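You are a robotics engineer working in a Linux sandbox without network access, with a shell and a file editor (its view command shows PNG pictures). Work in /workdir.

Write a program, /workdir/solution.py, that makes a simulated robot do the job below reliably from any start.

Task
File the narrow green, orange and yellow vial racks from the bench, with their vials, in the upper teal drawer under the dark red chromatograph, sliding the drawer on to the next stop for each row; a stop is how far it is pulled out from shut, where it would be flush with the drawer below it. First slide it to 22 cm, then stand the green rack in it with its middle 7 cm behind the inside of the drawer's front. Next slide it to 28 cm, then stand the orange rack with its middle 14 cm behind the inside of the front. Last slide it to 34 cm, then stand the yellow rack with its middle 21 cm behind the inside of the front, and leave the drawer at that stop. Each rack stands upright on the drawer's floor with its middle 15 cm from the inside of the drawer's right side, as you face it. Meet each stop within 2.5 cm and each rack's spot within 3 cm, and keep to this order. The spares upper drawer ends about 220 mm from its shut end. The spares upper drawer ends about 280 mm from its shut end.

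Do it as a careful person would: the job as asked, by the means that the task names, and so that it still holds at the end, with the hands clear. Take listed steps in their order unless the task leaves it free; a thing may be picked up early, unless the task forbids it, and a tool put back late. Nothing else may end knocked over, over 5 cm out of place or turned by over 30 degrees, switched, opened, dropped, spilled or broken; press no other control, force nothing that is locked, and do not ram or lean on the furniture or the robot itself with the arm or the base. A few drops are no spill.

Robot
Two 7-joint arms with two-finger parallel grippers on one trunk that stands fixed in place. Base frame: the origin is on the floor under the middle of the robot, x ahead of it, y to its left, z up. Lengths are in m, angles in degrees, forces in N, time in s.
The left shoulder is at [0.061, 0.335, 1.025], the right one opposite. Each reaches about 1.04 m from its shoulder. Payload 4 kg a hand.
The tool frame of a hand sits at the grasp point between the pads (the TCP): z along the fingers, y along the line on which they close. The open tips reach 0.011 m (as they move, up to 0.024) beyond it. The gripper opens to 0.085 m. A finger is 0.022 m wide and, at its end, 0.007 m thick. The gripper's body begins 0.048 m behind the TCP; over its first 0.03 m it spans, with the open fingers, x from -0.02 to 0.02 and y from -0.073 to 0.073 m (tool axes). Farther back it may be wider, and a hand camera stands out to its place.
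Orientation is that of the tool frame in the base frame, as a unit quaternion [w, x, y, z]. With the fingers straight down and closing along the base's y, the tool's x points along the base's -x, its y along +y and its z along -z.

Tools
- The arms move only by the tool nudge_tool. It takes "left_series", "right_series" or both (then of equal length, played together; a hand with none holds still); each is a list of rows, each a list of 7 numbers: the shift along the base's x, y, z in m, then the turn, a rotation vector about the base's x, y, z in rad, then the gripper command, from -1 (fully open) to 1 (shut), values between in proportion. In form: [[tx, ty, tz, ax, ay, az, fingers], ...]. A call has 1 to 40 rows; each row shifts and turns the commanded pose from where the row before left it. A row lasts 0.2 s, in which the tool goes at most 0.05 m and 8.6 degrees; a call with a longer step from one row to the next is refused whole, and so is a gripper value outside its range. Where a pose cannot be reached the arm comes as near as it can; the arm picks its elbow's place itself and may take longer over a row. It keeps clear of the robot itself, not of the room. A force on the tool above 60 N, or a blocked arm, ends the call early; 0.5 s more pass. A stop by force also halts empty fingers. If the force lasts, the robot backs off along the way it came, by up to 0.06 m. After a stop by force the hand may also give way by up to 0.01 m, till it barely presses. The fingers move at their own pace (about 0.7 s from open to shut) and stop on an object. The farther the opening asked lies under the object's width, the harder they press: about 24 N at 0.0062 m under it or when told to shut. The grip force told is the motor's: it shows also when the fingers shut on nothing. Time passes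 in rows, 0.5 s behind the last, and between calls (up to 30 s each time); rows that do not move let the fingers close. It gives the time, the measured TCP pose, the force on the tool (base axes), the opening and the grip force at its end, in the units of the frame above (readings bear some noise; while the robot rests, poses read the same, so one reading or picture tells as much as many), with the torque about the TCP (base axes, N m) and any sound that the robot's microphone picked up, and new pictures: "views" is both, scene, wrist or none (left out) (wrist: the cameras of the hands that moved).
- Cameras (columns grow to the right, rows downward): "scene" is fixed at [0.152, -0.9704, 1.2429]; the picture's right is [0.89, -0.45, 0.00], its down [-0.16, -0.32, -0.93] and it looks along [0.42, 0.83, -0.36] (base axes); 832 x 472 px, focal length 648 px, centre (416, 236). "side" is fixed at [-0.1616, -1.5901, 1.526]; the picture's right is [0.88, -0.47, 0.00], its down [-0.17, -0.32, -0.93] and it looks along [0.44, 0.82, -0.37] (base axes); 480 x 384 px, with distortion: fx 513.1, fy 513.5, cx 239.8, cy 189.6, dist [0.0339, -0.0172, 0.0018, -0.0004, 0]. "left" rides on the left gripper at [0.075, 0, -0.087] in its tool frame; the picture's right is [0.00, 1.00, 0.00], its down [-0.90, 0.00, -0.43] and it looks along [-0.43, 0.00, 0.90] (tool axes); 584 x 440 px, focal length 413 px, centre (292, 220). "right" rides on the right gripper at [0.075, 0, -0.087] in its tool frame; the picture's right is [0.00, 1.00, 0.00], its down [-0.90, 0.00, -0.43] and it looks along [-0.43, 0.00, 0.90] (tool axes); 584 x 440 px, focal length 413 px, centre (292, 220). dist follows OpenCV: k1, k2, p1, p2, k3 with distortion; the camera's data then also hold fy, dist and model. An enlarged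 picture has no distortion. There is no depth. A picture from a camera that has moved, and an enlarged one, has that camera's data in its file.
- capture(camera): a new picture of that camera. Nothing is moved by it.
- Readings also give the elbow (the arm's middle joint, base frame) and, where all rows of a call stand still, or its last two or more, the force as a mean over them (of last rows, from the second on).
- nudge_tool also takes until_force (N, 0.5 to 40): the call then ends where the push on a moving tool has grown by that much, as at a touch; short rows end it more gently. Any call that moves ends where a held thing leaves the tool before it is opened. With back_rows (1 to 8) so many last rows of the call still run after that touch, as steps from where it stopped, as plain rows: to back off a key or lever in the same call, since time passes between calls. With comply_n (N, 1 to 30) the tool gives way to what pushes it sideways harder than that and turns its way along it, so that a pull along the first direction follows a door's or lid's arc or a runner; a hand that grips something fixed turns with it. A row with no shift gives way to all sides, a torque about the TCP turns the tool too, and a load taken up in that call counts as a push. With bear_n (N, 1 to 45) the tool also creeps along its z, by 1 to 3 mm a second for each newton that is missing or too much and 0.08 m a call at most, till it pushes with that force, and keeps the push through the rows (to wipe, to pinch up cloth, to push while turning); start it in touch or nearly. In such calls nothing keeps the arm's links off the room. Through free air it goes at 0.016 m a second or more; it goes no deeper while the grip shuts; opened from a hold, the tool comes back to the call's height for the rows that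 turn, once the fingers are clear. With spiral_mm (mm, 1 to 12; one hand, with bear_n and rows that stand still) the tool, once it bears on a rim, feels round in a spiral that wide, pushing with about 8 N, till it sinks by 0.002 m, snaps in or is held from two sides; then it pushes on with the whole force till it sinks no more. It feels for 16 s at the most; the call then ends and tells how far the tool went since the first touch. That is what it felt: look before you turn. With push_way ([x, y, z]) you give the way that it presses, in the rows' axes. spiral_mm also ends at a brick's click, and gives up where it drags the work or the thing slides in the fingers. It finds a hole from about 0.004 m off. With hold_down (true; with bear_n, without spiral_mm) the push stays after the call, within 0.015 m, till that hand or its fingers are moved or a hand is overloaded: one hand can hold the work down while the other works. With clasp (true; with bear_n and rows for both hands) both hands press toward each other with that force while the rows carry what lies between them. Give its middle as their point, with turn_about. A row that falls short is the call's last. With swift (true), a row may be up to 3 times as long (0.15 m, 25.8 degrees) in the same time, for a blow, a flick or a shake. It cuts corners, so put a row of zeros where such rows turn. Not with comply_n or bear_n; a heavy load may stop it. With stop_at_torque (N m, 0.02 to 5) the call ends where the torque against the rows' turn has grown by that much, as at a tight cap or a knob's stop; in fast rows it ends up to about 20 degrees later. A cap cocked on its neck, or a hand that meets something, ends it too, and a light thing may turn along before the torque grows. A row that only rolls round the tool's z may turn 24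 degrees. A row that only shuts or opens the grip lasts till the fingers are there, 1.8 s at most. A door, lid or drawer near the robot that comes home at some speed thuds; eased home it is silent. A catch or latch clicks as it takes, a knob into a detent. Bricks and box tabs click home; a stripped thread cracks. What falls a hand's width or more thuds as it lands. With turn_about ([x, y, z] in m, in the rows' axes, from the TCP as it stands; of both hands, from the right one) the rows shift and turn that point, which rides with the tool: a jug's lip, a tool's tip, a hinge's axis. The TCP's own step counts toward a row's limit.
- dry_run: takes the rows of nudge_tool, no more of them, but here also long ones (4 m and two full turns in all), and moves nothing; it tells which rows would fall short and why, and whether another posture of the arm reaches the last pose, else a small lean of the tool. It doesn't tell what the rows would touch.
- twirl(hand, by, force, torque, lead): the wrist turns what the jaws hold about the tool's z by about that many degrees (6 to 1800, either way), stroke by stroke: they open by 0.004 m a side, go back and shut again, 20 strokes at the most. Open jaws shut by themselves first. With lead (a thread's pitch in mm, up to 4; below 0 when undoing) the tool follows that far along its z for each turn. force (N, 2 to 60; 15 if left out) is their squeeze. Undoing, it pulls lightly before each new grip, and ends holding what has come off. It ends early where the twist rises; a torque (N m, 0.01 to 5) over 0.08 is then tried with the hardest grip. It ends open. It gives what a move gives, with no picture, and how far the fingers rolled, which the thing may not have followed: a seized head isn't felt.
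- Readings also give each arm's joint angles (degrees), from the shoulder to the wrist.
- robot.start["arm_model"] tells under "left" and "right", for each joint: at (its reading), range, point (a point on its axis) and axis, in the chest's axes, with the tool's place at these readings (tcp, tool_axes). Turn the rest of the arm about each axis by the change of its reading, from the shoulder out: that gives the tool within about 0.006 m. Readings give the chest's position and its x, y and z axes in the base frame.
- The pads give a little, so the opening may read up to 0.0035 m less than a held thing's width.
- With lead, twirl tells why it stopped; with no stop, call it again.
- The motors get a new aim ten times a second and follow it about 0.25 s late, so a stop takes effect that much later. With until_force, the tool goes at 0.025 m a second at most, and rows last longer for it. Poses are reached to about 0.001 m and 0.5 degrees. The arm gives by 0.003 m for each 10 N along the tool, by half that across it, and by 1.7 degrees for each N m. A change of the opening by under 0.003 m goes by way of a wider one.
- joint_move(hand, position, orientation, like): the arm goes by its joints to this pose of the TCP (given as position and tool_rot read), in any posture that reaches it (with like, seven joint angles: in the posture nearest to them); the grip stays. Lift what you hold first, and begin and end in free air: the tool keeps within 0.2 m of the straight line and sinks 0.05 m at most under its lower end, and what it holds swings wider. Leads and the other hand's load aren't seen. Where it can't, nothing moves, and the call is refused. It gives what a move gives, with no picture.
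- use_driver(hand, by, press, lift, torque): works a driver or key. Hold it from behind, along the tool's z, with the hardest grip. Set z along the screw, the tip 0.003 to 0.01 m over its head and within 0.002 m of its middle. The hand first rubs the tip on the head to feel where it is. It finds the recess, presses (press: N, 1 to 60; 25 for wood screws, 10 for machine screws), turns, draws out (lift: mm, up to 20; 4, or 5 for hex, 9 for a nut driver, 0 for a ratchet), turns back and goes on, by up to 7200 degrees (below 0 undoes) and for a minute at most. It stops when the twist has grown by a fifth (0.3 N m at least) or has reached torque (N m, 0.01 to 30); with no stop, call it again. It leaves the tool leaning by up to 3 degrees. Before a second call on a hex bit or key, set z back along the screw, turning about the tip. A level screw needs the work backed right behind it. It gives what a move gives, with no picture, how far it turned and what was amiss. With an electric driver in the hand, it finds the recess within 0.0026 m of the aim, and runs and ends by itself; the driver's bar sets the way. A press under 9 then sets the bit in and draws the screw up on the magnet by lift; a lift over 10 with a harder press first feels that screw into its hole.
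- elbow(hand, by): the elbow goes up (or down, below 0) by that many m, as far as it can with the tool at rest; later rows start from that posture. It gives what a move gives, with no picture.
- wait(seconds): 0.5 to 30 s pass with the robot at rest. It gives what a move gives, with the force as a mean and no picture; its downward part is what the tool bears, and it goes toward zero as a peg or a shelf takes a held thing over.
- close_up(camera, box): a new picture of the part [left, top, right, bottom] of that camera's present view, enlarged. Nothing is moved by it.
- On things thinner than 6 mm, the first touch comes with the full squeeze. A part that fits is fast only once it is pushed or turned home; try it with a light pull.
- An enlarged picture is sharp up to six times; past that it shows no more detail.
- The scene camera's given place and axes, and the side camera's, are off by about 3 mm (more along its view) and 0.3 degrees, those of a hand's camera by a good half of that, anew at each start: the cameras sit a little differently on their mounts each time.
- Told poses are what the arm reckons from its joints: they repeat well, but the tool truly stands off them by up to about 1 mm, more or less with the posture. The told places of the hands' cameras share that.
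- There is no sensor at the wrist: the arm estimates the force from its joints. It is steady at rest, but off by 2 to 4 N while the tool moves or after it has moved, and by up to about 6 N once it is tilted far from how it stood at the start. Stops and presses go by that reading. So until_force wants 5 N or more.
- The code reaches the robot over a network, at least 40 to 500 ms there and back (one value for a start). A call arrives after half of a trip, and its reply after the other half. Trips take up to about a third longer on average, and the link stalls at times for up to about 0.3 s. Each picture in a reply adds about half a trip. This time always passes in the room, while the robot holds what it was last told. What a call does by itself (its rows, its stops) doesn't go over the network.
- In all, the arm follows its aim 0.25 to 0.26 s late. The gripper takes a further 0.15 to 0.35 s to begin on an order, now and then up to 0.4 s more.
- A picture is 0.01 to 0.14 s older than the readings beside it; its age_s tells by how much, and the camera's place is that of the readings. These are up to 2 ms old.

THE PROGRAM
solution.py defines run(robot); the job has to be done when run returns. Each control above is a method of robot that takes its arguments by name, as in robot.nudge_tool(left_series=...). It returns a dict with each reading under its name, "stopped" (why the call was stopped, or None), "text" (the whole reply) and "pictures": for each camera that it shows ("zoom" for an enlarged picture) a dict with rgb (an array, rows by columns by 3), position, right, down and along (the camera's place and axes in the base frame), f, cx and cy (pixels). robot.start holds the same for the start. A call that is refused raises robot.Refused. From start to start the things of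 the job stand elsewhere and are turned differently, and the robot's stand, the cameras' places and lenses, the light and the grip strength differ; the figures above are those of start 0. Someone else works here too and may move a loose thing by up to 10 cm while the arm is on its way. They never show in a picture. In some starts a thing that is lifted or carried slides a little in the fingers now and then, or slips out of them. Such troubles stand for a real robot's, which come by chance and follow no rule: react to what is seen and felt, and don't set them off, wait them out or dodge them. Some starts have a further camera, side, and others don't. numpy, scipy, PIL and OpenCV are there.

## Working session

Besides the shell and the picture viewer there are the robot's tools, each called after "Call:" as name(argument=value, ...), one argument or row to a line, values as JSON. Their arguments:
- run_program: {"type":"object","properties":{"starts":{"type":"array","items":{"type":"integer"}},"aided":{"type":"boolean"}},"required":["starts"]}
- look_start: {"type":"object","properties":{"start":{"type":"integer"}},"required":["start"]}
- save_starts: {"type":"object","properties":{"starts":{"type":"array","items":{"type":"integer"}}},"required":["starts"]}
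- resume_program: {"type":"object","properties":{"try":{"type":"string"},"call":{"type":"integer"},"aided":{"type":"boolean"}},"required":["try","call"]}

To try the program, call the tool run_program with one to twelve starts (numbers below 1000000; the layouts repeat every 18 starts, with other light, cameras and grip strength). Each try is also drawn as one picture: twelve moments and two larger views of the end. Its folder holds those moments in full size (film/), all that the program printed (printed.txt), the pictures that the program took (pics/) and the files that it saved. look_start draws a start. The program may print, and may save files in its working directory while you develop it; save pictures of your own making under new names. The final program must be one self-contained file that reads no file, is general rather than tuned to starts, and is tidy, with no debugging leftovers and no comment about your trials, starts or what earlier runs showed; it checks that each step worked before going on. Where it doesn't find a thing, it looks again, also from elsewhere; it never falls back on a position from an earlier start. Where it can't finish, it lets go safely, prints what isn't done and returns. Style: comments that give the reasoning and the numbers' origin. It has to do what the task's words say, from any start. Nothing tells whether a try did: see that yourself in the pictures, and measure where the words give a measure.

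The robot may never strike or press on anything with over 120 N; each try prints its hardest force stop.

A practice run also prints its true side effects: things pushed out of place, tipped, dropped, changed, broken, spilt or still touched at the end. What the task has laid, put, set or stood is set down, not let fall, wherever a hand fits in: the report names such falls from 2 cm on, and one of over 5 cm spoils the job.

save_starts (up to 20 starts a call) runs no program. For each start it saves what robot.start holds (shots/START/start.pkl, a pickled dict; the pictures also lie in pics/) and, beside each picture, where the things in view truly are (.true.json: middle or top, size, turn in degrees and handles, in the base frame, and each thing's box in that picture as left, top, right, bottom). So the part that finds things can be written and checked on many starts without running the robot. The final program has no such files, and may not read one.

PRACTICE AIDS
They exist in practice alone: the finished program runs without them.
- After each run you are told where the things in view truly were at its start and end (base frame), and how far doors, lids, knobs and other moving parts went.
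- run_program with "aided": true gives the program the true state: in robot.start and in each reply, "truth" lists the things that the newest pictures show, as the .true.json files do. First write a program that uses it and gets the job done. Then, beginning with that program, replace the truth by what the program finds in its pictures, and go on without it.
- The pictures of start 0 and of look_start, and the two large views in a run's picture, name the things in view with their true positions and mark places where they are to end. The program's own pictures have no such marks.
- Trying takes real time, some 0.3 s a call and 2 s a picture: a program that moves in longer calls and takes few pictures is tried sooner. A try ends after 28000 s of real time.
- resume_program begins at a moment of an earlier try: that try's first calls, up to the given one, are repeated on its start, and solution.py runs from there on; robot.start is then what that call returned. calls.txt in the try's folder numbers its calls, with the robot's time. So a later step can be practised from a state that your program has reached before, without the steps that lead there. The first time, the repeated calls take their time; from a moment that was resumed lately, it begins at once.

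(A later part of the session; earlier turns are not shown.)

```bash
cd /workdir && cat src/d_job.py; cat src/z_dev.py; cat build.sh
```

```text
# ------------------------------------------------------------------------------ moving

# The longest shift and turn of a row (0.2 s).
BRISK, STEADY, SLOW, CREEP = (0.04, 8), (0.02, 5), (0.008, 2), (0.001, 1)


class Arm:
    """One arm: its readings, its camera, and moves in straight lines."""

    def __init__(self, robot, readings, side):
        self.robot, self.readings, self.side = robot, readings, side
        self.aim = self.pose
        self.opening = OPEN  # as last asked for

    @property
    def pose(self):
        w, x, y, z = self.readings[f"{self.side}_tool_rot"]
        pose = shift(*self.readings[f"{self.side}_position"])
        pose[:3, :3] = Rotation.from_quat([x, y, z, w]).as_matrix()
        return pose

    @property
    def gap(self):
        return self.readings[f"{self.side}_finger_gap"]

    def grips(self, width):
        """Whether the shut fingers hold something this wide; the pads give by up to 3.5 mm."""
        return self.opening == SHUT and -0.005 < self.gap - width < 0.006

    def row(self, a, b):
        return [*map(float, np.concatenate(step_between(a, b))), float(1 - 2 * self.opening / OPEN)]

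    def play(self, poses, **options):
        """Go through the poses, a row each. Tells why that ended early, or None."""
        for first in range(0, len(poses), 40):
            part = [self.aim, *poses[first:first + 40]]
            rows = [self.row(a, b) for a, b in zip(part, part[1:])]
            reply = self.robot.nudge_tool(**{f"{self.side}_series": rows}, **options)
            self.readings.update(reply)
            distance, angle = apart(self.pose, part[-1])
            if reply["stopped"] or distance > 0.008 or angle > 4:
                self.aim = self.pose
                return reply["stopped"] or "it fell short"
            self.aim = part[-1]
        return None

    def try_line(self, goal, pace, **options):
        """Go straight to goal, starting and ending softly. Tells why it ended early, or None."""
        count = int(np.ceil(max(np.divide(apart(self.aim, goal), pace)))) + 1
        steps = np.minimum(np.arange(1, count + 1), np.arange(count, 0, -1)).clip(max=2)
        return self.play(between(self.aim, goal, np.cumsum(steps) / steps.sum()), **options)

    def line(self, goal, pace, **options):
        trouble = self.try_line(goal, pace, **options)
        if trouble:
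            raise Setback(f"the {self.side} hand did not get through: {trouble}")

    def fingers(self, opening):
        if opening != self.opening:
            self.opening = opening
            self.play([self.aim] * 2)

    def reaches(self, poses):
        """Whether the robot's own control finds that it can go through these poses."""
        rows = [self.row(a, b) for a, b in zip([self.aim, *poses], poses)]
        return "fall short" not in self.robot.dry_run(**{f"{self.side}_series": rows})["text"]

    def picture(self):
        reply = self.robot.capture(camera=self.side)
        return Picture(reply["pictures"][self.side], finger_boxes(self.pose, self.gap))

    def draw_back(self, height):
        """Go toward the own shoulder and up, which leads away from whatever the robot faces."""
        out = (self.aim[:3, 3] - SHOULDER[self.side]) * [1, 1, 0]
        place = SHOULDER[self.side] * [1, 1, 0] + min(norm(out), 0.33) * unit(out) + height * UP
        self.try_line(shift(*(place - self.aim[:3, 3])) @ self.aim, BRISK)

    def unwind(self, most=180):
        """Roll the last joint toward the middle of its range, by so many degrees at most."""
        model = self.robot.start["arm_model"][self.side]
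        sense = np.sign(np.dot(model["axis"][6], model["tool_axes"][2]))
        angle = np.clip(-sense * self.readings[f"{self.side}_joint angles"][6], -most, most)
        self.try_line(self.aim @ turn("z", angle), BRISK)


# ----------------------------------------------------------------------------- the job

class Job:
    def __init__(self, robot):
        self.robot = robot
        readings = dict(robot.start)
        self.arms = {side: Arm(robot, readings, side) for side in SIDES}
        self.arm = self.arms["right"]  # the one at work; the other rests
        self.room = None
        self.taken_at = None  # the tool's pose where it took what it holds

    # -- getting about

    def reach(self, side, goal, gap, then=()):
        """Bring an empty hand to goal, if it can get there and on through the poses of then."""
        arm = self.arms[side]
        way = self.room.route(side, arm.aim, goal, gap)
        if way is None:
            return False
        if arm is not self.arm:
            self.rest()
            self.arm = arm
        if not arm.reaches([*way, *then]):
            return False
        arm.opening = gap
        for pose in way:
            arm.line(pose, BRISK)
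        return True

    def rest(self):
        if not any(self.reach(side, pose, OPEN) for side, pose in self.room.rests(self.arm.side)):
            raise Setback(f"no free way for the {self.arm.side} hand to its rest")

    def look(self, points, eye):
        """A hand camera's picture of these points from near eye (bench frame), or None."""
        for side, pose in islice(self.room.viewpoints(points, eye, self.arm.side), 12):
            if self.reach(side, pose, OPEN):
                return self.arm.picture()
        return None

    # -- the drawer

    def find_bench(self):
        """Find the furniture roughly from afar, then exactly from near."""
        pictures = []
        for height, roll in ((1.2, 0), (1.3, 0), (1.3, 35)):
            for arm in self.arms.values():
                arm.draw_back(height)
                arm.unwind(roll)
            pictures += [arm.picture() for arm in self.arms.values()]
            scene = Picture(self.robot.capture(camera="scene")["pictures"]["scene"])
            values = search_bench([scene, *pictures])
            if values is not None:
                break
        else:
            raise Setback("no teal drawer under a dark red chromatograph was seen")
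        leeway = (0.02, 0.03, 2, 0.02)
        values = fit_outlines(pictures, drawer_parts, values, leeway).values
        self.room = Room(values)
        for side in ("left", "right"):
            self.arm = self.arms[side]
            self.arm.unwind()
            self.rest()

        # The lower front from before it, then each end of the upper one from above.
        front, stop = [], values[3]
        for y in (-0.2, 0.2):
            front.append(([(0, y, LOWER_FRONT_FOOT), (0, y, LOWER_FRONT_FOOT + 0.02),
                           (-stop, y, FRONT_TOP)], (-0.3 - stop, y, 1.02)))
            end = np.sign(y) * FRONT_HALF
            front.append(([(-stop, end, FRONT_TOP), (-stop, y, FRONT_TOP)], (-stop, end, 1.12)))
        for count, view in enumerate(front, 1):
            pictures += filter(None, [self.look(*view)])
            if count >= 2:
                fit = fit_outlines(pictures, drawer_parts, values, leeway, (24, 16, 10, 6, 3, 3))
                if fit.share > 0.4 and (fit.spread < (0.001, 0.0005, 0.1, 0.001)).all():
                    self.room = Room(fit.values)
                    print(f"The drawer stands {100 * self.room.stop:.1f} cm out.")
                    return
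        raise Setback("the drawer's place could not be measured")

    def measure_stop(self, picture):
        """Read from a picture of the front how far the drawer stands out; False if it can't."""
        fit = fit_outlines([picture], lambda values: [front_part(self.room.bench, values[0])],
                           [self.room.stop], [0.03], (40, 16, 8, 4))
        good = fit.share > 0.3 and fit.spread[0] < 0.001
        if good:
            self.room.move_drawer(fit.values[0])
        return good

    def check_stop(self):
        for y, before in product((-0.2, 0.15), (0.03, 0.12)):
            x = -self.room.stop
            picture = self.look([(x, y - 0.05, FRONT_TOP), (x, y + 0.05, FRONT_TOP)],
                                (x - before, y, 1.15))
            if picture and self.measure_stop(picture):
                return
        raise Setback("the drawer's front was not seen")

    def slide_drawer(self, stop):
        """One go at bringing the drawer to stop. True if it is then seen to be there."""
        gap = FRONT_THICK + 0.022
        for side, pinch in islice(self.room.drawer_holds(stop, gap), 12):
            there = self.room.shifted(pinch, self.room.stop - stop)
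            if self.reach(side, shift(z=0.06) @ pinch, gap, [pinch, there, shift(z=0.06) @ there]):
                break
        else:
            raise Setback("no hand gets at the drawer's front")
        arm = self.arm
        arm.line(pinch, SLOW, until_force=12)
        arm.fingers(SHUT)
        if not arm.grips(FRONT_THICK):
            raise Setback("the fingers missed the drawer's front")
        try:
            # It runs with some 3 N; far more means that something is caught.
            arm.line(there, SLOW, until_force=25)
        finally:
            pulled = self.room.on_bench(pinch)[0] - self.room.on_bench(arm.pose)[0]
            self.room.move_drawer(self.room.stop + pulled)
        arm.fingers(gap)
        arm.line(shift(z=0.06) @ there, STEADY)
        self.check_stop()
        return abs(self.room.stop - stop) < STOP_TOLERANCE / 3

    # -- the racks

    def note_racks(self, picture, colours):
        """Enter those of these racks that the picture shows standing; returns their colours."""
        room, seen = self.room, []
        blockers = room.surfaces + room.walls
        for colour in colours:
            for guess in rack_guesses(picture, colour, room.bench, room.stop):
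                pose = fit_rack(picture, colour, guess, blockers)
                if pose is not None:
                    room.racks[colour] = pose
                    seen.append(colour)
                    break
        return seen

    def find_rack(self, colour):
        """Look for a rack on the bench and in the drawer, first where it was last."""
        def patch(xs, ys, height, eye_x, eye_z):
            return list(product(xs, ys, [height + 0.005])), (eye_x, np.mean(ys), eye_z)

        inside = (INSIDE_FRONT + 0.04 - self.room.stop, -0.06)
        bench = [patch((0.01, 0.25), (-0.5, -0.1), BENCH_TOP, 0.0, 1.25),
                 patch((0.01, 0.3), (-0.7, -0.35), BENCH_TOP, -0.05, 1.28),
                 patch((0.0, 0.3), (-0.3, -0.09), BENCH_TOP, -0.1, 1.28)]
        drawer = [patch(inside, (-0.28, -0.1), TRAY_FLOOR, -0.12, 1.1),
                  patch((-0.1, 0.0), (-0.33, 0.05), TRAY_FLOOR, -0.18, 1.15)]
        last = self.room.racks.get(colour)
        for view in drawer + bench if last is not None and in_drawer(last) else bench + drawer:
            picture = self.look(*view)
            if picture and colour in self.note_racks(picture, RACK_SIZE):
                return
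        raise Setback(f"the {colour} rack was not seen standing anywhere")

    def miss(self, colour, depth):
        """How far a rack stands from its spot."""
        return apart(self.room.racks[colour], self.room.spot(depth))[0]

    def hover_over(self, colour, depth):
        """Choose how to move a rack and bring the open hand before it."""
        rack, spot = self.room.racks[colour], self.room.spot(depth + SET_BACK)
        for moves in (self.room.carrying_moves(colour, spot),
                      self.room.sliding_moves(colour, spot)):
            for move in islice(moves, 12):
                grasp, place = rack @ move.grip.pose, move.target @ move.grip.held
                onward = [] if move.slide else self.carrying_way(colour, move, grasp, move.grip.held)
                if onward is not None and self.reach(move.side, move.back @ grasp, move.grip.gap,
                                                     [grasp, *onward, place]):
                    return move
        raise Setback(f"no hand gets at the {colour} rack")

    def carrying_way(self, colour, move, grasp, held):
        """The way for a lifted rack to above its spot, or None."""
        lifted = shift(z=LIFT) @ grasp
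        height = max((lifted @ inv(held))[2, 3] - TRAY_FLOOR, VIAL_TOP + LIFT)
        over = shift(z=height) @ move.target @ held
        # Where it can, it goes along the bench till the drawer, not the floor, lies before it.
        beside = self.room.shifted(lifted, y=max(0.08 - INSIDE_HALF - self.room.on_bench(grasp)[1], 0))
        for ends in ((lifted, beside, over), (lifted, over)):
            legs = [self.room.route(move.side, a, b, RACK_WIDTH, colour, held)
                    for a, b in zip(ends, ends[1:])]
            if all(legs):
                return [lifted, *sum(legs, [])]
        return None

    def take(self, colour, depth):
        """Shut the fingers on a rack, after a last look from right before it."""
        for _ in range(4):
            move = self.hover_over(colour, depth)
            expected, picture = self.room.racks[colour], self.arm.picture()
            rack = fit_rack(picture, colour, expected, radii=(30, 16, 8, 4))
            if rack is None:
                raise Setback(f"the {colour} rack is no longer where it was seen")
            self.room.racks[colour] = rack
            grasp = rack @ move.grip.pose
            if (np.less(apart(expected, rack), (0.012, 8)).all() and self.room.way_out(
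                    move.side, grasp, move.grip.gap, colour, rack, 0.001, 1.05) is not None):
                break
        else:
            raise Setback(f"no grip fits the {colour} rack")
        self.arm.line(move.back @ grasp, STEADY)
        touched = self.arm.try_line(grasp, SLOW, until_force=8)
        if touched and apart(self.arm.pose, grasp)[0] > 0.004:
            self.arm.line(move.back @ grasp, STEADY)
            raise Setback(f"the hand met something on its way in to the {colour} rack")
        self.taken_at = self.arm.aim
        self.arm.fingers(SHUT)
        if not self.arm.grips(RACK_WIDTH):
            self.arm.fingers(move.grip.gap)
            self.arm.line(move.back @ grasp, STEADY)
            raise Setback(f"the fingers did not close on the {colour} rack's sides")
        return move

    def slide_rack(self, colour, move):
        place = move.target @ move.grip.held
        self.arm.line(shift(z=0.001) @ place, SLOW, until_force=12)
        self.room.racks[colour] = move.target
        self.arm.fingers(move.grip.loose)
        self.arm.line(self.room.way_out(move.side, place, move.grip.loose, colour, move.target)
                      @ place, STEADY)

    def check_hold(self, colour):
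        if not self.arm.grips(RACK_WIDTH):
            raise Setback(f"the {colour} rack slipped out of the fingers")

    def measure_hold(self, colour, held):
        """The tool's pose in the frame of the held rack, which may have slid or tipped."""
        self.check_hold(colour)
        rack = self.arm.pose @ inv(held)

        def slip(values):
            return shift(*values[:3]) @ turn("y", values[3]) @ turn("z", values[4])

        fit = fit_outlines([self.arm.picture()],
                           lambda values: [Part(colour, rack_body(rack @ slip(values), colour))],
                           np.zeros(5), (0.02, 0.002, 0.003, 5, 2), (70, 40, 20, 10, 5))
        return inv(slip(fit.values)) @ held if fit.share > 0.5 else held

    def carry_rack(self, colour, move):
        """Carry the held rack to its spot, set it down by feel, and let go."""
        arm, held = self.arm, move.grip.held
        way = self.carrying_way(colour, move, arm.aim, held)
        if way is None:
            raise Setback(f"no free way to carry the {colour} rack")
        for pose in way:
            arm.line(pose, STEADY)
            self.check_hold(colour)
        self.room.racks[colour] = move.target
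        for height in (VIAL_TOP + LIFT, 0.012):
            held = self.measure_hold(colour, held)
            above = (arm.pose @ inv(held))[2, 3] - TRAY_FLOOR
            arm.line(shift(z=above) @ move.target @ held, STEADY)
            arm.line(shift(z=height) @ move.target @ held, STEADY)
        self.check_hold(colour)
        if not arm.try_line(shift(z=-0.015) @ move.target @ held, CREEP, until_force=6):
            raise Setback(f"no floor was felt under the {colour} rack")
        arm.fingers(move.grip.loose)
        self.rise()

    def file_rack(self, colour, depth):
        """Look for a rack; True if it stands at its spot, else one go at bringing it there."""
        self.find_rack(colour)
        if self.miss(colour, depth) < SPOT_TOLERANCE / 2:
            return True
        move = self.take(colour, depth)
        if move.slide:
            self.slide_rack(colour, move)
        else:
            self.carry_rack(colour, move)
        return False

    # -- when something goes wrong

    def rise(self):
        """Lift the hand straight up till its tips are above the vials on the bench."""
        lowest = carry(self.arm.aim, hand_balls(round(1000 * self.arm.gap))[0])[:, 2].min()
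        if lowest < BENCH_TOP + HOVER:
            self.arm.try_line(shift(z=BENCH_TOP + HOVER - lowest) @ self.arm.aim, STEADY)

    def let_go(self):
        """Put a held rack back where it was taken, open the fingers and lift the hand."""
        arm = self.arm
        if arm.grips(RACK_WIDTH):
            self.rise()
            arm.try_line(shift(z=arm.aim[2, 3] - self.taken_at[2, 3]) @ self.taken_at, STEADY)
            arm.try_line(shift(z=-0.003) @ self.taken_at, SLOW, until_force=6)
        if arm.opening == SHUT and arm.gap > 0.003:
            arm.fingers(min(arm.gap + 0.012, OPEN))
        self.rise()

    def persist(self, step, *arguments):
        """Repeat a step till it finds its work done."""
        for _ in range(10):
            try:
                if step(*arguments):
                    return
            except (Setback, self.robot.Refused) as setback:
                print(f"Setback: {setback}.")
                self.let_go()
        raise Setback("ten goes were not enough")


def run(robot):
    job = Job(robot)
    steps = [("find the drawer", job.find_bench, ())]
    for colour, stop, depth in ROWS:
        steps += [(f"slide the drawer to {100 * stop:.0f} cm", job.persist, (job.slide_drawer, stop)),
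                  (f"file the {colour} rack", job.persist, (job.file_rack, colour, depth))]
    steps.append(("take the hands clear", job.rest, ()))
    for index, (name, step, arguments) in enumerate(steps):
        try:
            step(*arguments)
        except (Setback, robot.Refused) as setback:
            print(f"Stopped: {setback}. Not done: {'; '.join(left for left, _, _ in steps[index:])}.")
            return
        print(f"Done: {name}.")


# ---- development logging only
import pickle, time, traceback
np.set_printoptions(precision=4, suppress=True, linewidth=200)
_run = run
_LOG = []
def _log(*a): _LOG.append(' '.join(map(str, a)))
_print = print
def print(*a):
    _log(*a)
    if not str(a[0]).startswith('Done'): _print(*a)
_fit = fit_outlines
def fit_outlines(pictures, model, *a, **k):
    f = _fit(pictures, model, *a, **k)
    _log('   fit', model(f.values)[0].colour, f.values, f.spread, round(f.share, 2), model(f.values)[0].box.pose[:3, 3])
    return f
class _Spy:
    def __init__(self, robot):
        self._r = robot; self.start = robot.start; self.Refused = robot.Refused; self.n = 0; self.pics = []; self.last = dict(robot.start)
    def __getattr__(self, name):
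        def call(**k):
            self.n += 1
            r = getattr(self._r, name)(**k)
            if name == 'nudge_tool':
                self.last = r
                h = 'left' if 'left_series' in k else 'right'
                _log(self.n, r['t'], h[0], len(k[h+'_series']), r[h+'_position'], [round(x) for x in r[h+'_joint angles']], r[h+'_finger_gap'], r[h+'_force'], (r['stopped'] or '')[:150], *[l for l in r['text'].split('\n') if 'sound' in l or 'heard' in l])
            elif name == 'dry_run':
                if 'short' in r['text']: _log(self.n, 'DRY', r['text'][:250])
            elif name == 'capture':
                c = k['camera']
                self.pics.append(dict(n=self.n, camera=c, truth=r.get('truth'), readings={a: b for a, b in self.last.items() if a.startswith(c + '_')}))
                _log(self.n, 'PIC', c, [(t['centre'], t.get('yaw'), t.get('tilt')) if 'now' not in t else t['now'] for t in r.get('truth') or [] if t['name'] in ('vial rack', 'spares upper drawer') and 'centre' in t])
            return r
        return call
def run(robot):
    spy = _Spy(robot); t = time.process_time()
    try:
        _run(spy)
    except Exception:
        print(traceback.format_exc())
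    _print('cpu', round(time.process_time() - t))
    open('log.txt', 'w').write('\n'.join(_LOG) + '\n')
    pickle.dump(spy.pics, open('meta.pkl', 'wb'))
cd /workdir; cat src/[a-e]*.py > sol_dev.py
if [ "$1" = final ]; then cp sol_dev.py solution.py; else cat sol_dev.py src/z_dev.py > solution.py; fi
```

View /workdir/runs/004_start0/film.png

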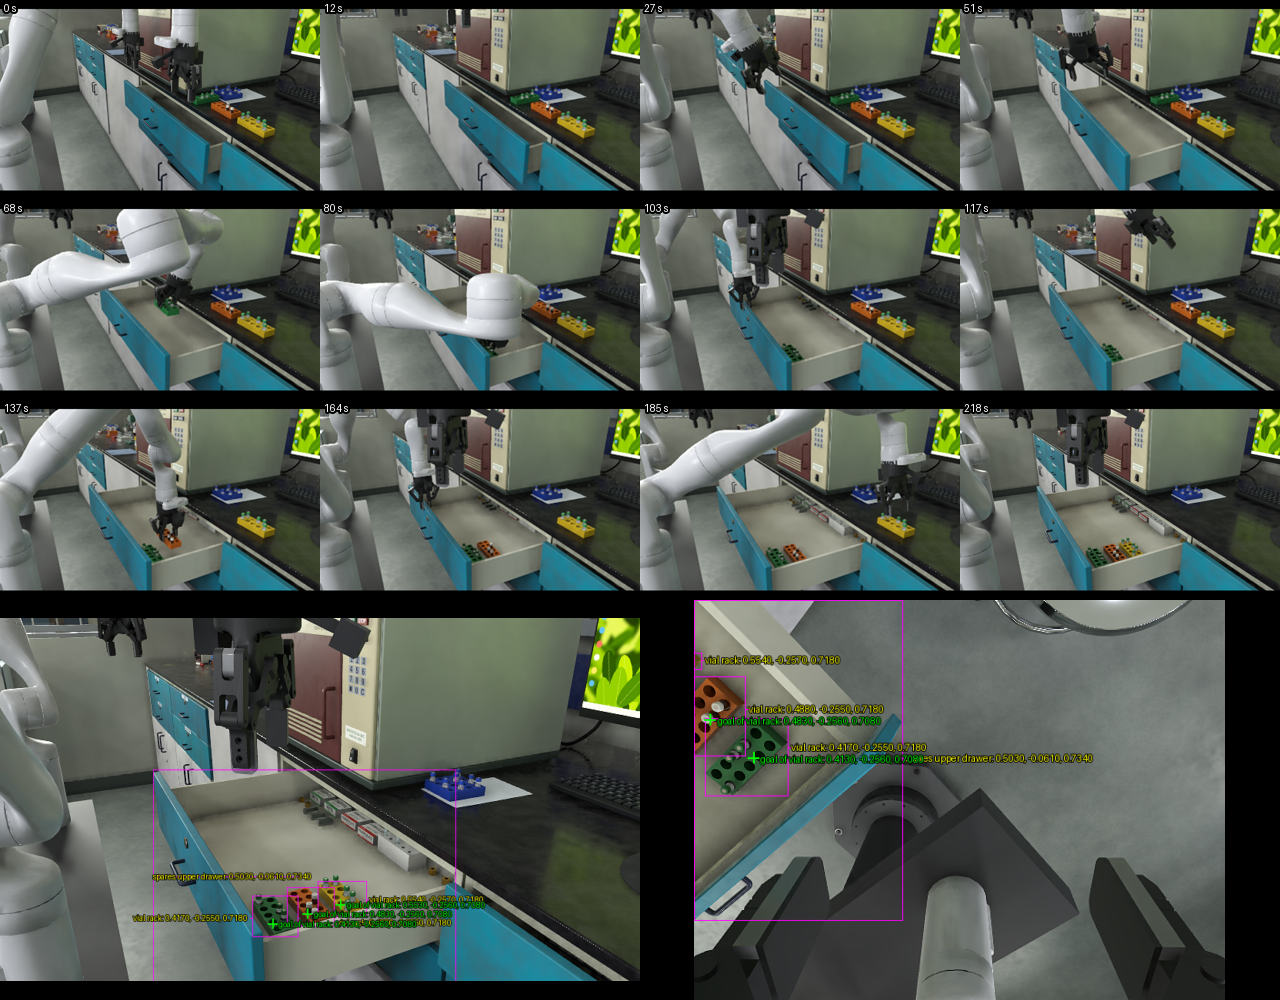

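```bash
cd /workdir && cat runs/004_start0/log.txt | cut -c1-220; cat t_plan.py; cat tab.py
```

```text
1 2.0 r 7 [0.3894, -0.3738, 1.2005] [59, 5, 75, 76, -5, 102, -165] 0.0853 [-0.7, 0.4, -2.1] 
2 2.8 r 1 [0.3894, -0.3738, 1.2002] [59, 5, 75, 76, -5, 102, -165] 0.0853 [-1.0, 0.1, -1.3] 
3 5.2 l 9 [0.3517, 0.1807, 1.2003] [-2, 4, -32, 75, 2, 102, 151] 0.0853 [-1.3, 0.7, -0.6] 
4 6.0 l 1 [0.3521, 0.1803, 1.2001] [-2, 4, -32, 74, 2, 102, 151] 0.0853 [-1.3, 1.0, -0.2] 
5 PIC right [0.08, ([0.732, -0.215, 0.885], 0.0, 0), ([0.73, -0.34, 0.885], -90.0, 0), ([0.73, -0.48, 0.885], -90.0, 0)]
6 PIC left [0.08, ([0.732, -0.215, 0.885], 0.0, 0), ([0.73, -0.34, 0.885], -90.0, 0), ([0.73, -0.48, 0.885], -90.0, 0)]
7 PIC scene [0.08, ([0.732, -0.215, 0.885], 0.0, 0), ([0.73, -0.34, 0.885], -90.0, 0), ([0.73, -0.48, 0.885], -90.0, 0)]
   fit teal [ 0.6536 -0.0626  0.0218  0.0854] [0.0141 0.0004 0.0535 0.0141] 0.46 [ 0.5772 -0.0627  0.818 ]
8 11.6 l 20 [0.3523, 0.181, 1.1999] [6, 4, -22, 75, 2, 102, 1] 0.0853 [-0.9, 0.1, -0.3] 
10 14.6 l 11 [0.3064, 0.5412, 1.1202] [-27, 1, 14, 92, 0, 87, 1] 0.0853 [-1.5, 0.0, 1.1] 
11 19.5 r 22 [0.389, -0.3734, 1.2002] [42, 3, 54, 76, -2, 102, -3] 0.0853 [0.1, 0.8, -1.0] 
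13 21.6 r 7 [0.3061, -0.541, 1.1202] [33, 0, 75, 93, 0, 87, 2] 0.0853 [-0.4, 0.0, 0.0] 
15 26.8 r 22 [0.4026, -0.2568, 1.0126] [86, -23, 55, 130, 39, 43, 67] 0.0853 [-1.8, 1.2, -1.4] 
16 PIC right [0.08, ([0.732, -0.215, 0.885], 0.0, 0), ([0.73, -0.34, 0.885], -90.0, 0), ([0.73, -0.48, 0.885], -90.0, 0)]
18 30.7 r 15 [0.5208, -0.4268, 1.0178] [107, -34, 113, 94, 6, 61, 25] 0.0853 [-1.6, 0.2, -1.4] 
19 PIC right [0.08, ([0.732, -0.215, 0.885], 0.0, 0), ([0.73, -0.34, 0.885], -90.0, 0), ([0.73, -0.48, 0.885], -90.0, 0)]
   fit teal [ 0.6509 -0.0603  0.1009  0.0816] [0.0005 0.0002 0.0412 0.0004] 0.61 [ 0.5784 -0.0605  0.818 ]
The drawer stands 8.2 cm out.
Done: find the drawer.
21 34.0 r 11 [0.5774, -0.1203, 0.9043] [172, -50, 123, 78, 44, 72, 39] 0.0405 [-0.5, 0.2, -0.8] 
22 37.1 r 9 [0.5775, -0.1194, 0.8441] [173, -54, 126, 82, 47, 65, 36] 0.0405 [-2.1, 0.7, -0.7] 
23 38.6 r 2 [0.578, -0.1194, 0.8445] [173, -54, 126, 82, 47, 66, 36] 0.018 [0.5, 1.0, 0.4] 
24 44.9 r 19 [0.4399, -0.1195, 0.8446] [171, -43, 124, 108, 46, 53, 21] 0.018 [1.9, 2.9, -0.7] 
25 46.5 r 2 [0.4393, -0.1204, 0.8446] [171, -42, 124, 109, 46, 52, 20] 0.04 [-0.8, 1.1, -0.6] 
26 48.0 r 4 [0.4387, -0.1198, 0.9045] [167, -37, 118, 105, 40, 60, 26] 0.04 [-1.1, 0.7, -1.1] 
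28 50.6 r 7 [0.3866, -0.3033, 1.0452] [85, -29, 64, 116, 21, 61, 34] 0.0848 [-0.5, 1.2, -0.3] 
29 PIC right [0.2188, ([0.732, -0.215, 0.885], 0.0, 0), ([0.73, -0.34, 0.885], -90.0, 0), ([0.73, -0.48, 0.885], -90.0, 0)]
   fit teal [0.2212] [0.0002] 0.61 [ 0.4387 -0.0607  0.818 ]
Done: slide the drawer to 22 cm.
31 53.4 r 9 [0.5935, -0.3595, 1.1364] [99, -8, 98, 103, 12, 33, -4] 0.0848 [-0.5, 0.1, -1.3] 
32 PIC right [0.2188, ([0.732, -0.215, 0.885], 0.0, 0), ([0.73, -0.34, 0.885], -90.0, 0), ([0.73, -0.48, 0.885], -90.0, 0)]
   fit green [-0.0025 -0.0009 -1.2753] [0.0003 0.0002 0.4158] 0.97 [ 0.7309 -0.2139  0.885 ]
   fit orange [-0.0011  0.0025 -0.1743] [0.0004 0.0002 0.3822] 0.56 [ 0.7279 -0.3404  0.885 ]
   fit orange [0. 0. 0.] [ 0.0299  0.0299 19.9007] 0.0 [ 0.7948 -0.3301  0.718 ]
   fit yellow [ 0.0019  0.0021 -0.851 ] [0.0003 0.0002 0.3802] 0.67 [ 0.7276 -0.4807  0.885 ]
   fit blue [0.0068 0.0031 0.0132] [0.0003 0.0002 0.3184] 0.93 [ 0.8515 -0.2077  0.885 ]
34 56.2 r 8 [0.7232, -0.2141, 0.9474] [158, -43, 131, 85, 48, 39, -33] 0.066 [-1.7, 0.1, -0.9] 
35 PIC right [0.2188, ([0.732, -0.215, 0.885], 0.0, 0), ([0.73, -0.34, 0.885], -90.0, 0), ([0.73, -0.48, 0.885], -90.0, 0), ([0.85, -0.21, 0.885], -93.0, 0)]
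   fit green [ 0.0012 -0.0011  0.488 ] [0.0001 0.0002 0.2841] 0.69 [ 0.7321 -0.215   0.885 ]
36 57.4 r 2 [0.724, -0.2159, 0.9475] [158, -44, 131, 85, 47, 39, -32] 0.066 [-1.7, 1.2, -0.3] 
37 59.8 r 7 [0.7242, -0.2156, 0.9055] [160, -46, 135, 88, 51, 33, -36] 0.066 [-1.4, 0.4, -0.6] 
38 61.7 r 2 [0.7241, -0.2157, 0.9063] [160, -46, 135, 88, 52, 33, -36] 0.0447 [-0.1, 1.2, 1.7] 
39 62.8 r 2 [0.725, -0.2158, 0.9223] [159, -45, 133, 87, 50, 35, -35] 0.0447 [-1.4, -0.2, -1.5] 
40 63.6 r 1 [0.7248, -0.2157, 0.9219] [159, -45, 133, 87, 50, 35, -35] 0.0447 [-1.6, -0.2, -1.0] 
41 67.9 r 18 [0.5358, -0.2614, 0.9218] [129, -68, 91, 91, 41, 73, 54] 0.0447 [0.4, -0.8, -0.2] 
42 PIC right [0.2188, ([0.535, -0.255, 0.901], 88.0, 0), ([0.73, -0.34, 0.885], -90.0, 0), ([0.73, -0.48, 0.885], -90.0, 0)]
   fit green [-0.0008  0.0011 -0.0001  0.846  -2.3587] [0.0003 0.0001 0.0008 1.3189 0.1649] 1.0 [ 0.5339 -0.2549  0.902 ]
43 69.1 r 2 [0.5374, -0.2613, 0.9227] [130, -69, 91, 89, 41, 75, 56] 0.0447 [-0.3, -0.7, -0.1] 
44 71.4 r 8 [0.5369, -0.2612, 0.7913] [131, -79, 100, 95, 52, 64, 57] 0.0447 [-1.4, 0.0, -0.1] 
45 PIC right [0.2188, ([0.535, -0.254, 0.77], 91.0, 1), ([0.73, -0.34, 0.885], -90.0, 0), ([0.73, -0.48, 0.885], -90.0, 0)]
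   fit green [ 0.0012 -0.0004 -0.0028 -0.8408  0.1718] [0.0003 0.0001 0.0008 1.3316 0.1626] 1.0 [ 0.535  -0.2535  0.7688]
46 72.5 r 2 [0.5368, -0.2623, 0.7924] [131, -79, 100, 95, 52, 64, 57] 0.0447 [0.2, -0.8, -0.6] 
47 73.7 r 3 [0.5367, -0.2627, 0.7534] [131, -82, 103, 95, 55, 60, 57] 0.0447 [-1.4, 0.3, -0.8] 
48 78.4 r 29 [0.5368, -0.2622, 0.7391] [131, -83, 104, 95, 56, 59, 57] 0.0447 [0.3, -0.4, -0.6] stopped in row 19 (right hand): the force on the tool changed by as much as was asked; the commanded pose now lies on the ro
49 80.0 r 2 [0.5368, -0.2622, 0.7391] [131, -83, 104, 95, 56, 59, 57] 0.0555 [0.1, -0.3, -0.9] 
50 83.0 r 12 [0.5369, -0.2627, 0.943] [130, -67, 89, 88, 40, 77, 55] 0.0555 [-0.7, -0.5, -0.1] 
52 86.5 r 13 [0.4853, -0.2501, 0.9959] [136, -18, 111, 111, 30, 50, -38] 0.0853 [-2.1, 1.3, -0.9] 
53 PIC right [0.2188, ([0.535, -0.255, 0.718], 90.0, 0), ([0.73, -0.34, 0.885], -90.0, 0), ([0.73, -0.48, 0.885], -90.0, 0)]
   fit green [ 0.0003  0.0003 -0.1469] [0.0004 0.0003 0.6095] 0.99 [ 0.5357 -0.2549  0.718 ]
Done: file the green rack.
54 DRY right hand would fall short: row 1, 2, 3, 4 (row 1: joint 1 at its end (1 is at the shoulder); short by 0.029 m and 9.0 degrees; another posture of the arm reaches the last pose)
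55 DRY right hand would fall short: row 1, 2, 3, 4 (row 1: joint 1 at its end (1 is at the shoulder); short by 0.03 m and 10.0 degrees; another posture of the arm reaches the last pose)
57 90.5 r 11 [0.3053, -0.5406, 1.1205] [79, 0, 124, 93, -1, 87, 5] 0.0853 [-1.0, 1.0, -0.6] 
59 94.9 l 18 [0.4393, 0.0001, 0.9041] [25, 36, -27, 88, 20, 59, 33] 0.04 [-1.6, 1.8, -0.3] 
60 98.0 l 9 [0.4394, 0.0, 0.8437] [26, 40, -25, 93, 22, 50, 30] 0.04 [-0.2, -1.9, 1.1] 
61 99.8 l 2 [0.4397, 0.0001, 0.8438] [26, 41, -25, 92, 22, 51, 31] 0.018 [1.4, -1.3, 2.2] 
62 102.9 l 9 [0.3809, 0.0002, 0.8439] [29, 36, -25, 101, 22, 46, 25] 0.018 [0.6, -1.8, 1.9] 
63 104.3 l 2 [0.3807, 0.0002, 0.8439] [30, 36, -25, 101, 22, 46, 24] 0.04 [-1.4, -1.9, 1.4] 
64 105.7 l 4 [0.3805, 0.0001, 0.9045] [28, 31, -28, 97, 19, 55, 27] 0.04 [-1.7, -0.8, 0.9] 
66 108.5 l 10 [0.307, -0.2432, 1.0437] [72, 37, -6, 59, 22, 76, -60] 0.0853 [-1.1, 0.9, 1.3] 
67 PIC left [0.2778, ([0.476, -0.255, 0.718], 90.0, 0), ([0.73, -0.34, 0.885], -90.0, 0), ([0.73, -0.48, 0.885], -90.0, 0)]
   fit teal [0.2808] [0.0001] 0.57 [ 0.3792 -0.0608  0.818 ]
Done: slide the drawer to 28 cm.
69 113.8 l 21 [0.3075, 0.5412, 1.1219] [28, -1, 70, 93, 1, 87, 1] 0.0853 [-0.6, -1.1, -0.1] 
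71 116.5 r 10 [0.5941, -0.3598, 1.1359] [105, -6, 108, 103, 3, 33, 3] 0.0853 [-1.9, 0.8, -0.3] 
72 PIC right [0.2778, ([0.476, -0.255, 0.718], 90.0, 0), ([0.73, -0.34, 0.885], -90.0, 0), ([0.73, -0.48, 0.885], -90.0, 0)]
   fit orange [-0.0012  0.0024 -0.0296] [0.0004 0.0002 0.3881] 0.58 [ 0.728  -0.3406  0.885 ]
   fit orange [0. 0. 0.] [ 0.0299  0.0299 19.9007] 0.0 [ 0.7944 -0.3301  0.718 ]
   fit yellow [ 0.0017  0.0017 -0.2467] [0.0003 0.0002 0.3742] 0.77 [ 0.7279 -0.481   0.885 ]
   fit blue [ 0.0064  0.0032 -0.1872] [0.0002 0.0002 0.316 ] 0.92 [ 0.8515 -0.208   0.885 ]
74 119.0 r 7 [0.5569, -0.5853, 1.1665] [75, -22, 100, 96, -6, 38, 37] 0.0853 [-1.5, 1.1, -1.2] 
75 PIC right [0.2778, ([0.476, -0.255, 0.718], 90.0, 0), ([0.73, -0.34, 0.885], -90.0, 0), ([0.73, -0.48, 0.885], -90.0, 0)]
   fit orange [-0.0032  0.002   1.1536] [0.0003 0.0005 0.6748] 0.83 [ 0.7292 -0.3401  0.885 ]
   fit yellow [-0.0022  0.0021 -0.3329] [0.0003 0.0002 0.419 ] 0.64 [ 0.7278 -0.4806  0.885 ]
77 123.2 r 14 [0.7279, -0.3397, 0.9441] [165, -56, 142, 44, 32, 84, -100] 0.0592 [-1.3, 0.2, -0.7] 
78 PIC right [0.2778, ([0.476, -0.255, 0.718], 90.0, 0), ([0.73, -0.34, 0.885], -90.0, 0), ([0.73, -0.48, 0.885], -90.0, 0), ([0.85, -0.21, 0.885], -93.0, 0)]
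   fit orange [-0.0003 -0.0001 -1.5382] [0.0001 0.0001 0.2056] 0.65 [ 0.7293 -0.3404  0.885 ]
79 124.3 r 2 [0.7274, -0.3399, 0.9441] [165, -56, 142, 45, 31, 83, -101] 0.0592 [-0.8, 0.6, -2.4] 
80 126.7 r 7 [0.7275, -0.3401, 0.9028] [164, -57, 142, 50, 32, 77, -102] 0.0592 [-0.4, 0.6, 0.2] 
81 128.8 r 2 [0.7275, -0.3397, 0.9027] [164, -57, 142, 50, 32, 77, -103] 0.0447 [-1.2, 0.5, -0.6] 
82 129.9 r 2 [0.7273, -0.3402, 0.9187] [164, -56, 142, 48, 32, 79, -102] 0.0447 [-1.3, 0.6, -1.0] 
83 130.9 r 2 [0.7271, -0.3249, 0.9182] [166, -56, 142, 48, 32, 79, -104] 0.0447 [0.1, 0.3, -1.6] 
84 133.7 r 11 [0.544, -0.2553, 0.9182] [158, -35, 135, 95, 30, 58, -123] 0.0447 [0.2, 1.1, -0.9] 
85 PIC right [0.2778, ([0.476, -0.255, 0.718], 90.0, 0), ([0.545, -0.255, 0.9], -90.0, 0), ([0.73, -0.48, 0.885], -90.0, 0)]
   fit orange [ 0.      0.0001 -0.0003  1.0414 -0.0607] [0.0001 0.0001 0.0002 0.3202 0.0787] 1.0 [ 0.545  -0.2552  0.9008]
86 134.8 r 2 [0.5444, -0.255, 0.9186] [157, -35, 134, 95, 29, 58, -121] 0.0447 [-1.1, 0.5, -1.2] 
87 137.0 r 8 [0.5451, -0.2551, 0.7885] [162, -47, 142, 102, 42, 41, -132] 0.0447 [-0.1, 0.1, -1.7] 
88 PIC right [0.2778, ([0.476, -0.255, 0.718], 90.0, 0), ([0.546, -0.255, 0.771], -90.0, 1), ([0.73, -0.48, 0.885], -90.0, 0)]
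   fit orange [-0.0002  0.0005 -0.0003  0.0489 -0.3596] [0.0001 0.0001 0.0002 0.3218 0.0799] 1.0 [ 0.5455 -0.2548  0.7708]
89 138.2 r 2 [0.545, -0.2552, 0.7889] [162, -47, 142, 102, 42, 41, -132] 0.0447 [-0.6, -0.3, -2.3] 
90 139.6 r 4 [0.5451, -0.2547, 0.748] [162, -52, 143, 103, 49, 38, -138] 0.0447 [-0.8, 1.1, -0.6] 
91 143.6 r 29 [0.5454, -0.2544, 0.7359] [163, -53, 144, 103, 51, 37, -139] 0.0447 [-0.5, 0.4, -0.2] stopped in row 17 (right hand): the force on the tool changed by as much as was asked; the commanded pose now lies on th
92 145.0 r 2 [0.5454, -0.2546, 0.7358] [163, -53, 144, 104, 51, 36, -139] 0.056 [-0.8, 1.0, -0.5] 
93 148.0 r 12 [0.5449, -0.2552, 0.9395] [153, -36, 126, 93, 33, 62, -124] 0.056 [-1.0, 0.7, -0.8] 
95 151.5 r 13 [0.4765, -0.2515, 0.9981] [132, -33, 92, 107, 45, 67, -53] 0.0848 [-0.8, 0.7, -1.1] 
96 PIC right [0.2778, ([0.476, -0.255, 0.718], 90.0, 0), ([0.546, -0.255, 0.718], -90.0, 0), ([0.73, -0.48, 0.885], -90.0, 0)]
   fit green [ 0.      0.0014 -0.2385] [0.0005 0.0002 0.3119] 0.64 [ 0.4739 -0.2549  0.718 ]
   fit orange [ 0.0003  0.0008 -0.4429] [0.0002 0.0001 0.2218] 0.97 [ 0.547  -0.2546  0.718 ]
Done: file the orange rack.
97 DRY right hand would fall short: row 1, 2, 3, 4 (row 1: joint 1 at its end (1 is at the shoulder); short by 0.036 m and 11.0 degrees; another posture of the arm reaches the last pose)
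98 DRY right hand would fall short: row 1, 2, 3, 4 (row 1: joint 1 at its end (1 is at the shoulder); short by 0.039 m and 12.0 degrees; another posture of the arm reaches the last pose)
100 155.1 r 10 [0.3053, -0.5408, 1.1193] [74, -37, 67, 93, 34, 102, -44] 0.0848 [-0.7, 0.8, -1.5] 
102 159.3 l 18 [0.3805, -0.001, 0.9064] [59, 28, 18, 98, -9, 54, 52] 0.04 [-1.1, -0.6, 0.0] 
103 162.4 l 9 [0.3799, -0.0009, 0.8454] [58, 34, 17, 102, -12, 44, 55] 0.04 [-2.0, -0.6, 0.0] 
104 164.0 l 2 [0.3804, -0.0009, 0.8458] [58, 34, 17, 102, -12, 45, 55] 0.018 [-1.0, 0.0, 0.7] 
105 167.1 l 9 [0.3221, -0.0007, 0.8457] [64, 30, 16, 110, -11, 41, 49] 0.018 [2.3, 0.8, 0.3] 
106 168.7 l 2 [0.3212, -0.0007, 0.8458] [65, 30, 17, 110, -11, 40, 48] 0.04 [-0.3, 0.6, 0.4] 
107 170.1 l 4 [0.3213, -0.0008, 0.9065] [67, 24, 20, 106, -8, 50, 46] 0.04 [-2.4, 1.9, -0.4] 
109 172.4 l 8 [0.2705, -0.2183, 1.0467] [90, 28, 28, 75, -6, 62, -5] 0.0853 [0.7, 0.7, -1.2] 
110 PIC left [0.3367, ([0.417, -0.255, 0.718], 90.0, 0), ([0.488, -0.255, 0.718], -90.0, 0), ([0.73, -0.48, 0.885], -90.0, 0)]
   fit teal [0.3436] [0.0002] 0.56 [ 0.3163 -0.0609  0.818 ]
Done: slide the drawer to 34 cm.
112 177.7 l 21 [0.3064, 0.5409, 1.1229] [74, -37, 66, 93, 34, 101, -45] 0.0853 [-1.5, 0.0, -0.2] 
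114 181.2 r 10 [0.5935, -0.3617, 1.1347] [106, -33, 76, 103, 60, 54, -44] 0.0848 [-2.2, 0.3, -0.8] 
115 PIC right [0.3367, ([0.417, -0.255, 0.718], 90.0, 0), ([0.488, -0.255, 0.718], -90.0, 0), ([0.73, -0.48, 0.885], -90.0, 0)]
   fit yellow [ 0.0025  0.0022 -0.0638] [0.0003 0.0002 0.3651] 0.66 [ 0.7276 -0.4799  0.885 ]
   fit blue [0.007  0.0033 0.1856] [0.0002 0.0002 0.3133] 0.9 [ 0.8517 -0.2079  0.885 ]
117 185.5 r 13 [0.7258, -0.4782, 0.9457] [155, -60, 127, 42, 54, 88, -98] 0.06 [-1.6, 1.0, -0.9] 
118 PIC right [0.3367, ([0.417, -0.255, 0.718], 90.0, 0), ([0.488, -0.255, 0.718], -90.0, 0), ([0.73, -0.48, 0.885], -90.0, 0), ([0.85, -0.21, 0.885], -93.0, 0)]
   fit yellow [-0.0006 -0.0016  0.0063] [0.0001 0.0001 0.1808] 0.65 [ 0.7292 -0.4805  0.885 ]
119 186.6 r 2 [0.7274, -0.4793, 0.945] [155, -60, 127, 42, 54, 89, -98] 0.06 [-1.5, 1.3, -0.3] 
120 189.0 r 7 [0.7273, -0.4792, 0.9027] [153, -62, 127, 47, 55, 84, -101] 0.06 [-1.3, 0.6, -1.3] 
121 191.1 r 2 [0.7276, -0.4791, 0.9037] [154, -62, 127, 47, 55, 84, -101] 0.0447 [-1.7, 0.6, -1.7] 
122 192.2 r 2 [0.7275, -0.4796, 0.9196] [154, -61, 127, 45, 55, 86, -100] 0.0447 [-1.2, 1.4, -2.7] 
123 194.5 r 9 [0.7277, -0.3266, 0.9191] [167, -60, 128, 47, 54, 87, -114] 0.0447 [-0.1, 0.4, -1.6] 
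124 197.5 r 11 [0.5519, -0.2546, 0.9193] [160, -42, 123, 91, 48, 72, -138] 0.0447 [0.0, 0.2, -2.1] 
125 PIC right [0.3367, ([0.417, -0.255, 0.718], 90.0, 0), ([0.488, -0.255, 0.718], -90.0, 0), ([0.553, -0.256, 0.901], -90.0, 0)]
   fit yellow [ 0.0013  0.      0.0008  0.919  -0.4863] [0.0001 0.0001 0.0003 0.382  0.0984] 0.98 [ 0.5527 -0.2555  0.9014]
126 198.7 r 2 [0.5525, -0.2563, 0.9188] [159, -42, 122, 91, 48, 71, -138] 0.0447 [-0.9, 1.4, -1.1] 
127 200.8 r 8 [0.5521, -0.2564, 0.7885] [163, -53, 132, 99, 59, 57, -148] 0.0447 [-0.8, 0.4, -1.5] 
128 PIC right [0.3367, ([0.417, -0.255, 0.718], 90.0, 0), ([0.488, -0.255, 0.718], -90.0, 0), ([0.553, -0.257, 0.77], -90.0, 1)]
   fit yellow [ 0.0002  0.0002 -0.0005 -0.0994  0.1273] [0.0001 0.0001 0.0003 0.3772 0.0979] 0.98 [ 0.5529 -0.2568  0.7701]
129 202.0 r 2 [0.5522, -0.2566, 0.789] [163, -53, 132, 99, 59, 57, -148] 0.0447 [-0.7, 1.3, -1.5] 
130 203.4 r 4 [0.5523, -0.2569, 0.7477] [165, -57, 135, 100, 64, 53, -152] 0.0447 [-1.7, 0.7, -1.2] 
131 207.2 r 28 [0.5534, -0.256, 0.7371] [166, -58, 136, 100, 64, 52, -153] 0.0445 [-1.1, 0.2, 0.6] stopped in row 16 (right hand): the force on the tool changed by as much as was asked; the commanded pose now lies on the
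132 208.6 r 2 [0.5534, -0.256, 0.7371] [166, -58, 136, 100, 64, 52, -153] 0.056 [-1.0, 1.0, -1.2] 
133 211.8 r 12 [0.5522, -0.2566, 0.9401] [158, -41, 122, 89, 46, 74, -136] 0.056 [0.0, 0.5, -0.7] 
135 215.1 r 13 [0.4685, -0.2507, 1.0026] [135, -42, 85, 104, 49, 79, -59] 0.0848 [-0.4, 0.3, -1.8] 
136 PIC right [0.3367, ([0.417, -0.255, 0.718], 90.0, 0), ([0.488, -0.255, 0.718], -90.0, 0), ([0.554, -0.257, 0.718], -90.0, 0)]
   fit green [ 0.0002  0.0022 -0.2481] [0.0003 0.0002 0.3937] 0.64 [ 0.4121 -0.2544  0.718 ]
   fit orange [ 0.0002 -0.0002 -0.074 ] [0.0002 0.0001 0.2193] 0.94 [ 0.4874 -0.2543  0.718 ]
   fit yellow [0.0002 0.0006 0.196 ] [0.0002 0.0001 0.1848] 1.0 [ 0.5542 -0.2571  0.718 ]
Done: file the yellow rack.
138 218.1 r 10 [0.3052, -0.5403, 1.1192] [77, -41, 64, 93, 37, 104, -49] 0.0848 [-1.0, 0.4, -0.1] 
Done: take the hands clear.
import sys,time
from sol_dev import *
from tab import things
def desc(m):
    g=m.grip; z=g.held[:3,2]
    return f"{m.side[0]} {'SLIDE' if m.slide else ''} c{g.cost:.2f} p{np.degrees(np.arctan2(z[0],-z[2])):.0f} r{np.degrees(np.arcsin(z[1])):.0f} s{apart(g.pose,g.held)[1]:.0f} a{1000*carry(g.held,[0,0,.014])[0]:.0f}"
def sim(room):
    out=[]
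    for c,stop,depth in ROWS:
        d=next(room.drawer_holds(stop,.04),None); out.append('D'+(d[0][0] if d else 'NONE'))
        room.move_drawer(stop); spot=room.spot(depth)
        for k in range(3):
            m=next(room.carrying_moves(c,spot),None) or next(room.sliding_moves(c,spot),None)
            if m is None: out.append('NONE'); room.racks[c]=spot; break
            out.append('['+desc(m)+(' '+str(np.round(room.on_bench(m.target)[:2],3))+f'{apart(m.target,room.racks[c])[1]:.0f}' if m.slide else '')+']'); room.racks[c]=m.target
            if not m.slide: break
    return ' '.join(out)
if __name__=='__main__':
  for s in map(int,sys.argv[1:]):
    T=things(s)
    dr=[t for t in T if t['name']=='spares upper drawer' and 'handles' in t][0]
    u=-unit(np.array(dr['axis'])); h=np.array(dr['handles'][0])+.108*u
    room=Room([*h[:2],heading(u),.08])
    r=sorted([level(*t['centre'][:2],t['yaw'],.875) for t in T if t['name']=='vial rack'],key=lambda p:-room.on_bench(p)[1])
    room.racks=dict(zip(('green','orange','yellow'),r)); room.racks['blue']=room.bench@level(.2,-.149,-3,.875)
    t=time.time(); print(s,h[:2],sim(room),round(time.time()-t,1))
import pickle,json,glob,sys
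import numpy as np
np.set_printoptions(precision=3,suppress=True,linewidth=200)
def things(s):
    T={}
    for f in glob.glob(f'shots/{s}/pics/*.true.json'):
        for t in json.load(open(f))['things']:
            T[(t['name'],tuple(t.get('centre',t.get('top',[]))))]=t
    return list(T.values())
if __name__=='__main__':
  names={}
  for s in map(int,sys.argv[1:]):
    d=pickle.load(open(f'shots/{s}/start.pkl','rb'))
    T=things(s)
    dr=[t for t in T if t['name']=='spares upper drawer' and 'handles' in t][0]
    h=np.array(dr['handles'][0]); u=-np.array(dr['axis']); u/=np.linalg.norm(u); v=np.cross([0,0,1],u)
    B=lambda p:np.array([(np.array(p)-h)@u,(np.array(p)-h)@v,p[2]])
    r=sorted([B(t['centre']) for t in T if t['name']=='vial rack'],key=lambda p:-p[1])
    print(s,'h',h[:2],round(np.degrees(np.arctan2(u[1],u[0]))),dr['now'],*[x[:2] for x in r],'L',B(d['left_position']),'R',B(d['right_position']),len(d['pictures']))
    for t in T:
        if t['name'] not in('vial rack','autosampler vial'): names[t['name']+('T' if 'top' in t else '')]=(B(t.get('centre',t.get('top'))),[B(x) for x in t.get('handles',[])],t.get('size'))
  for k,v in names.items(): print(k,v)
```

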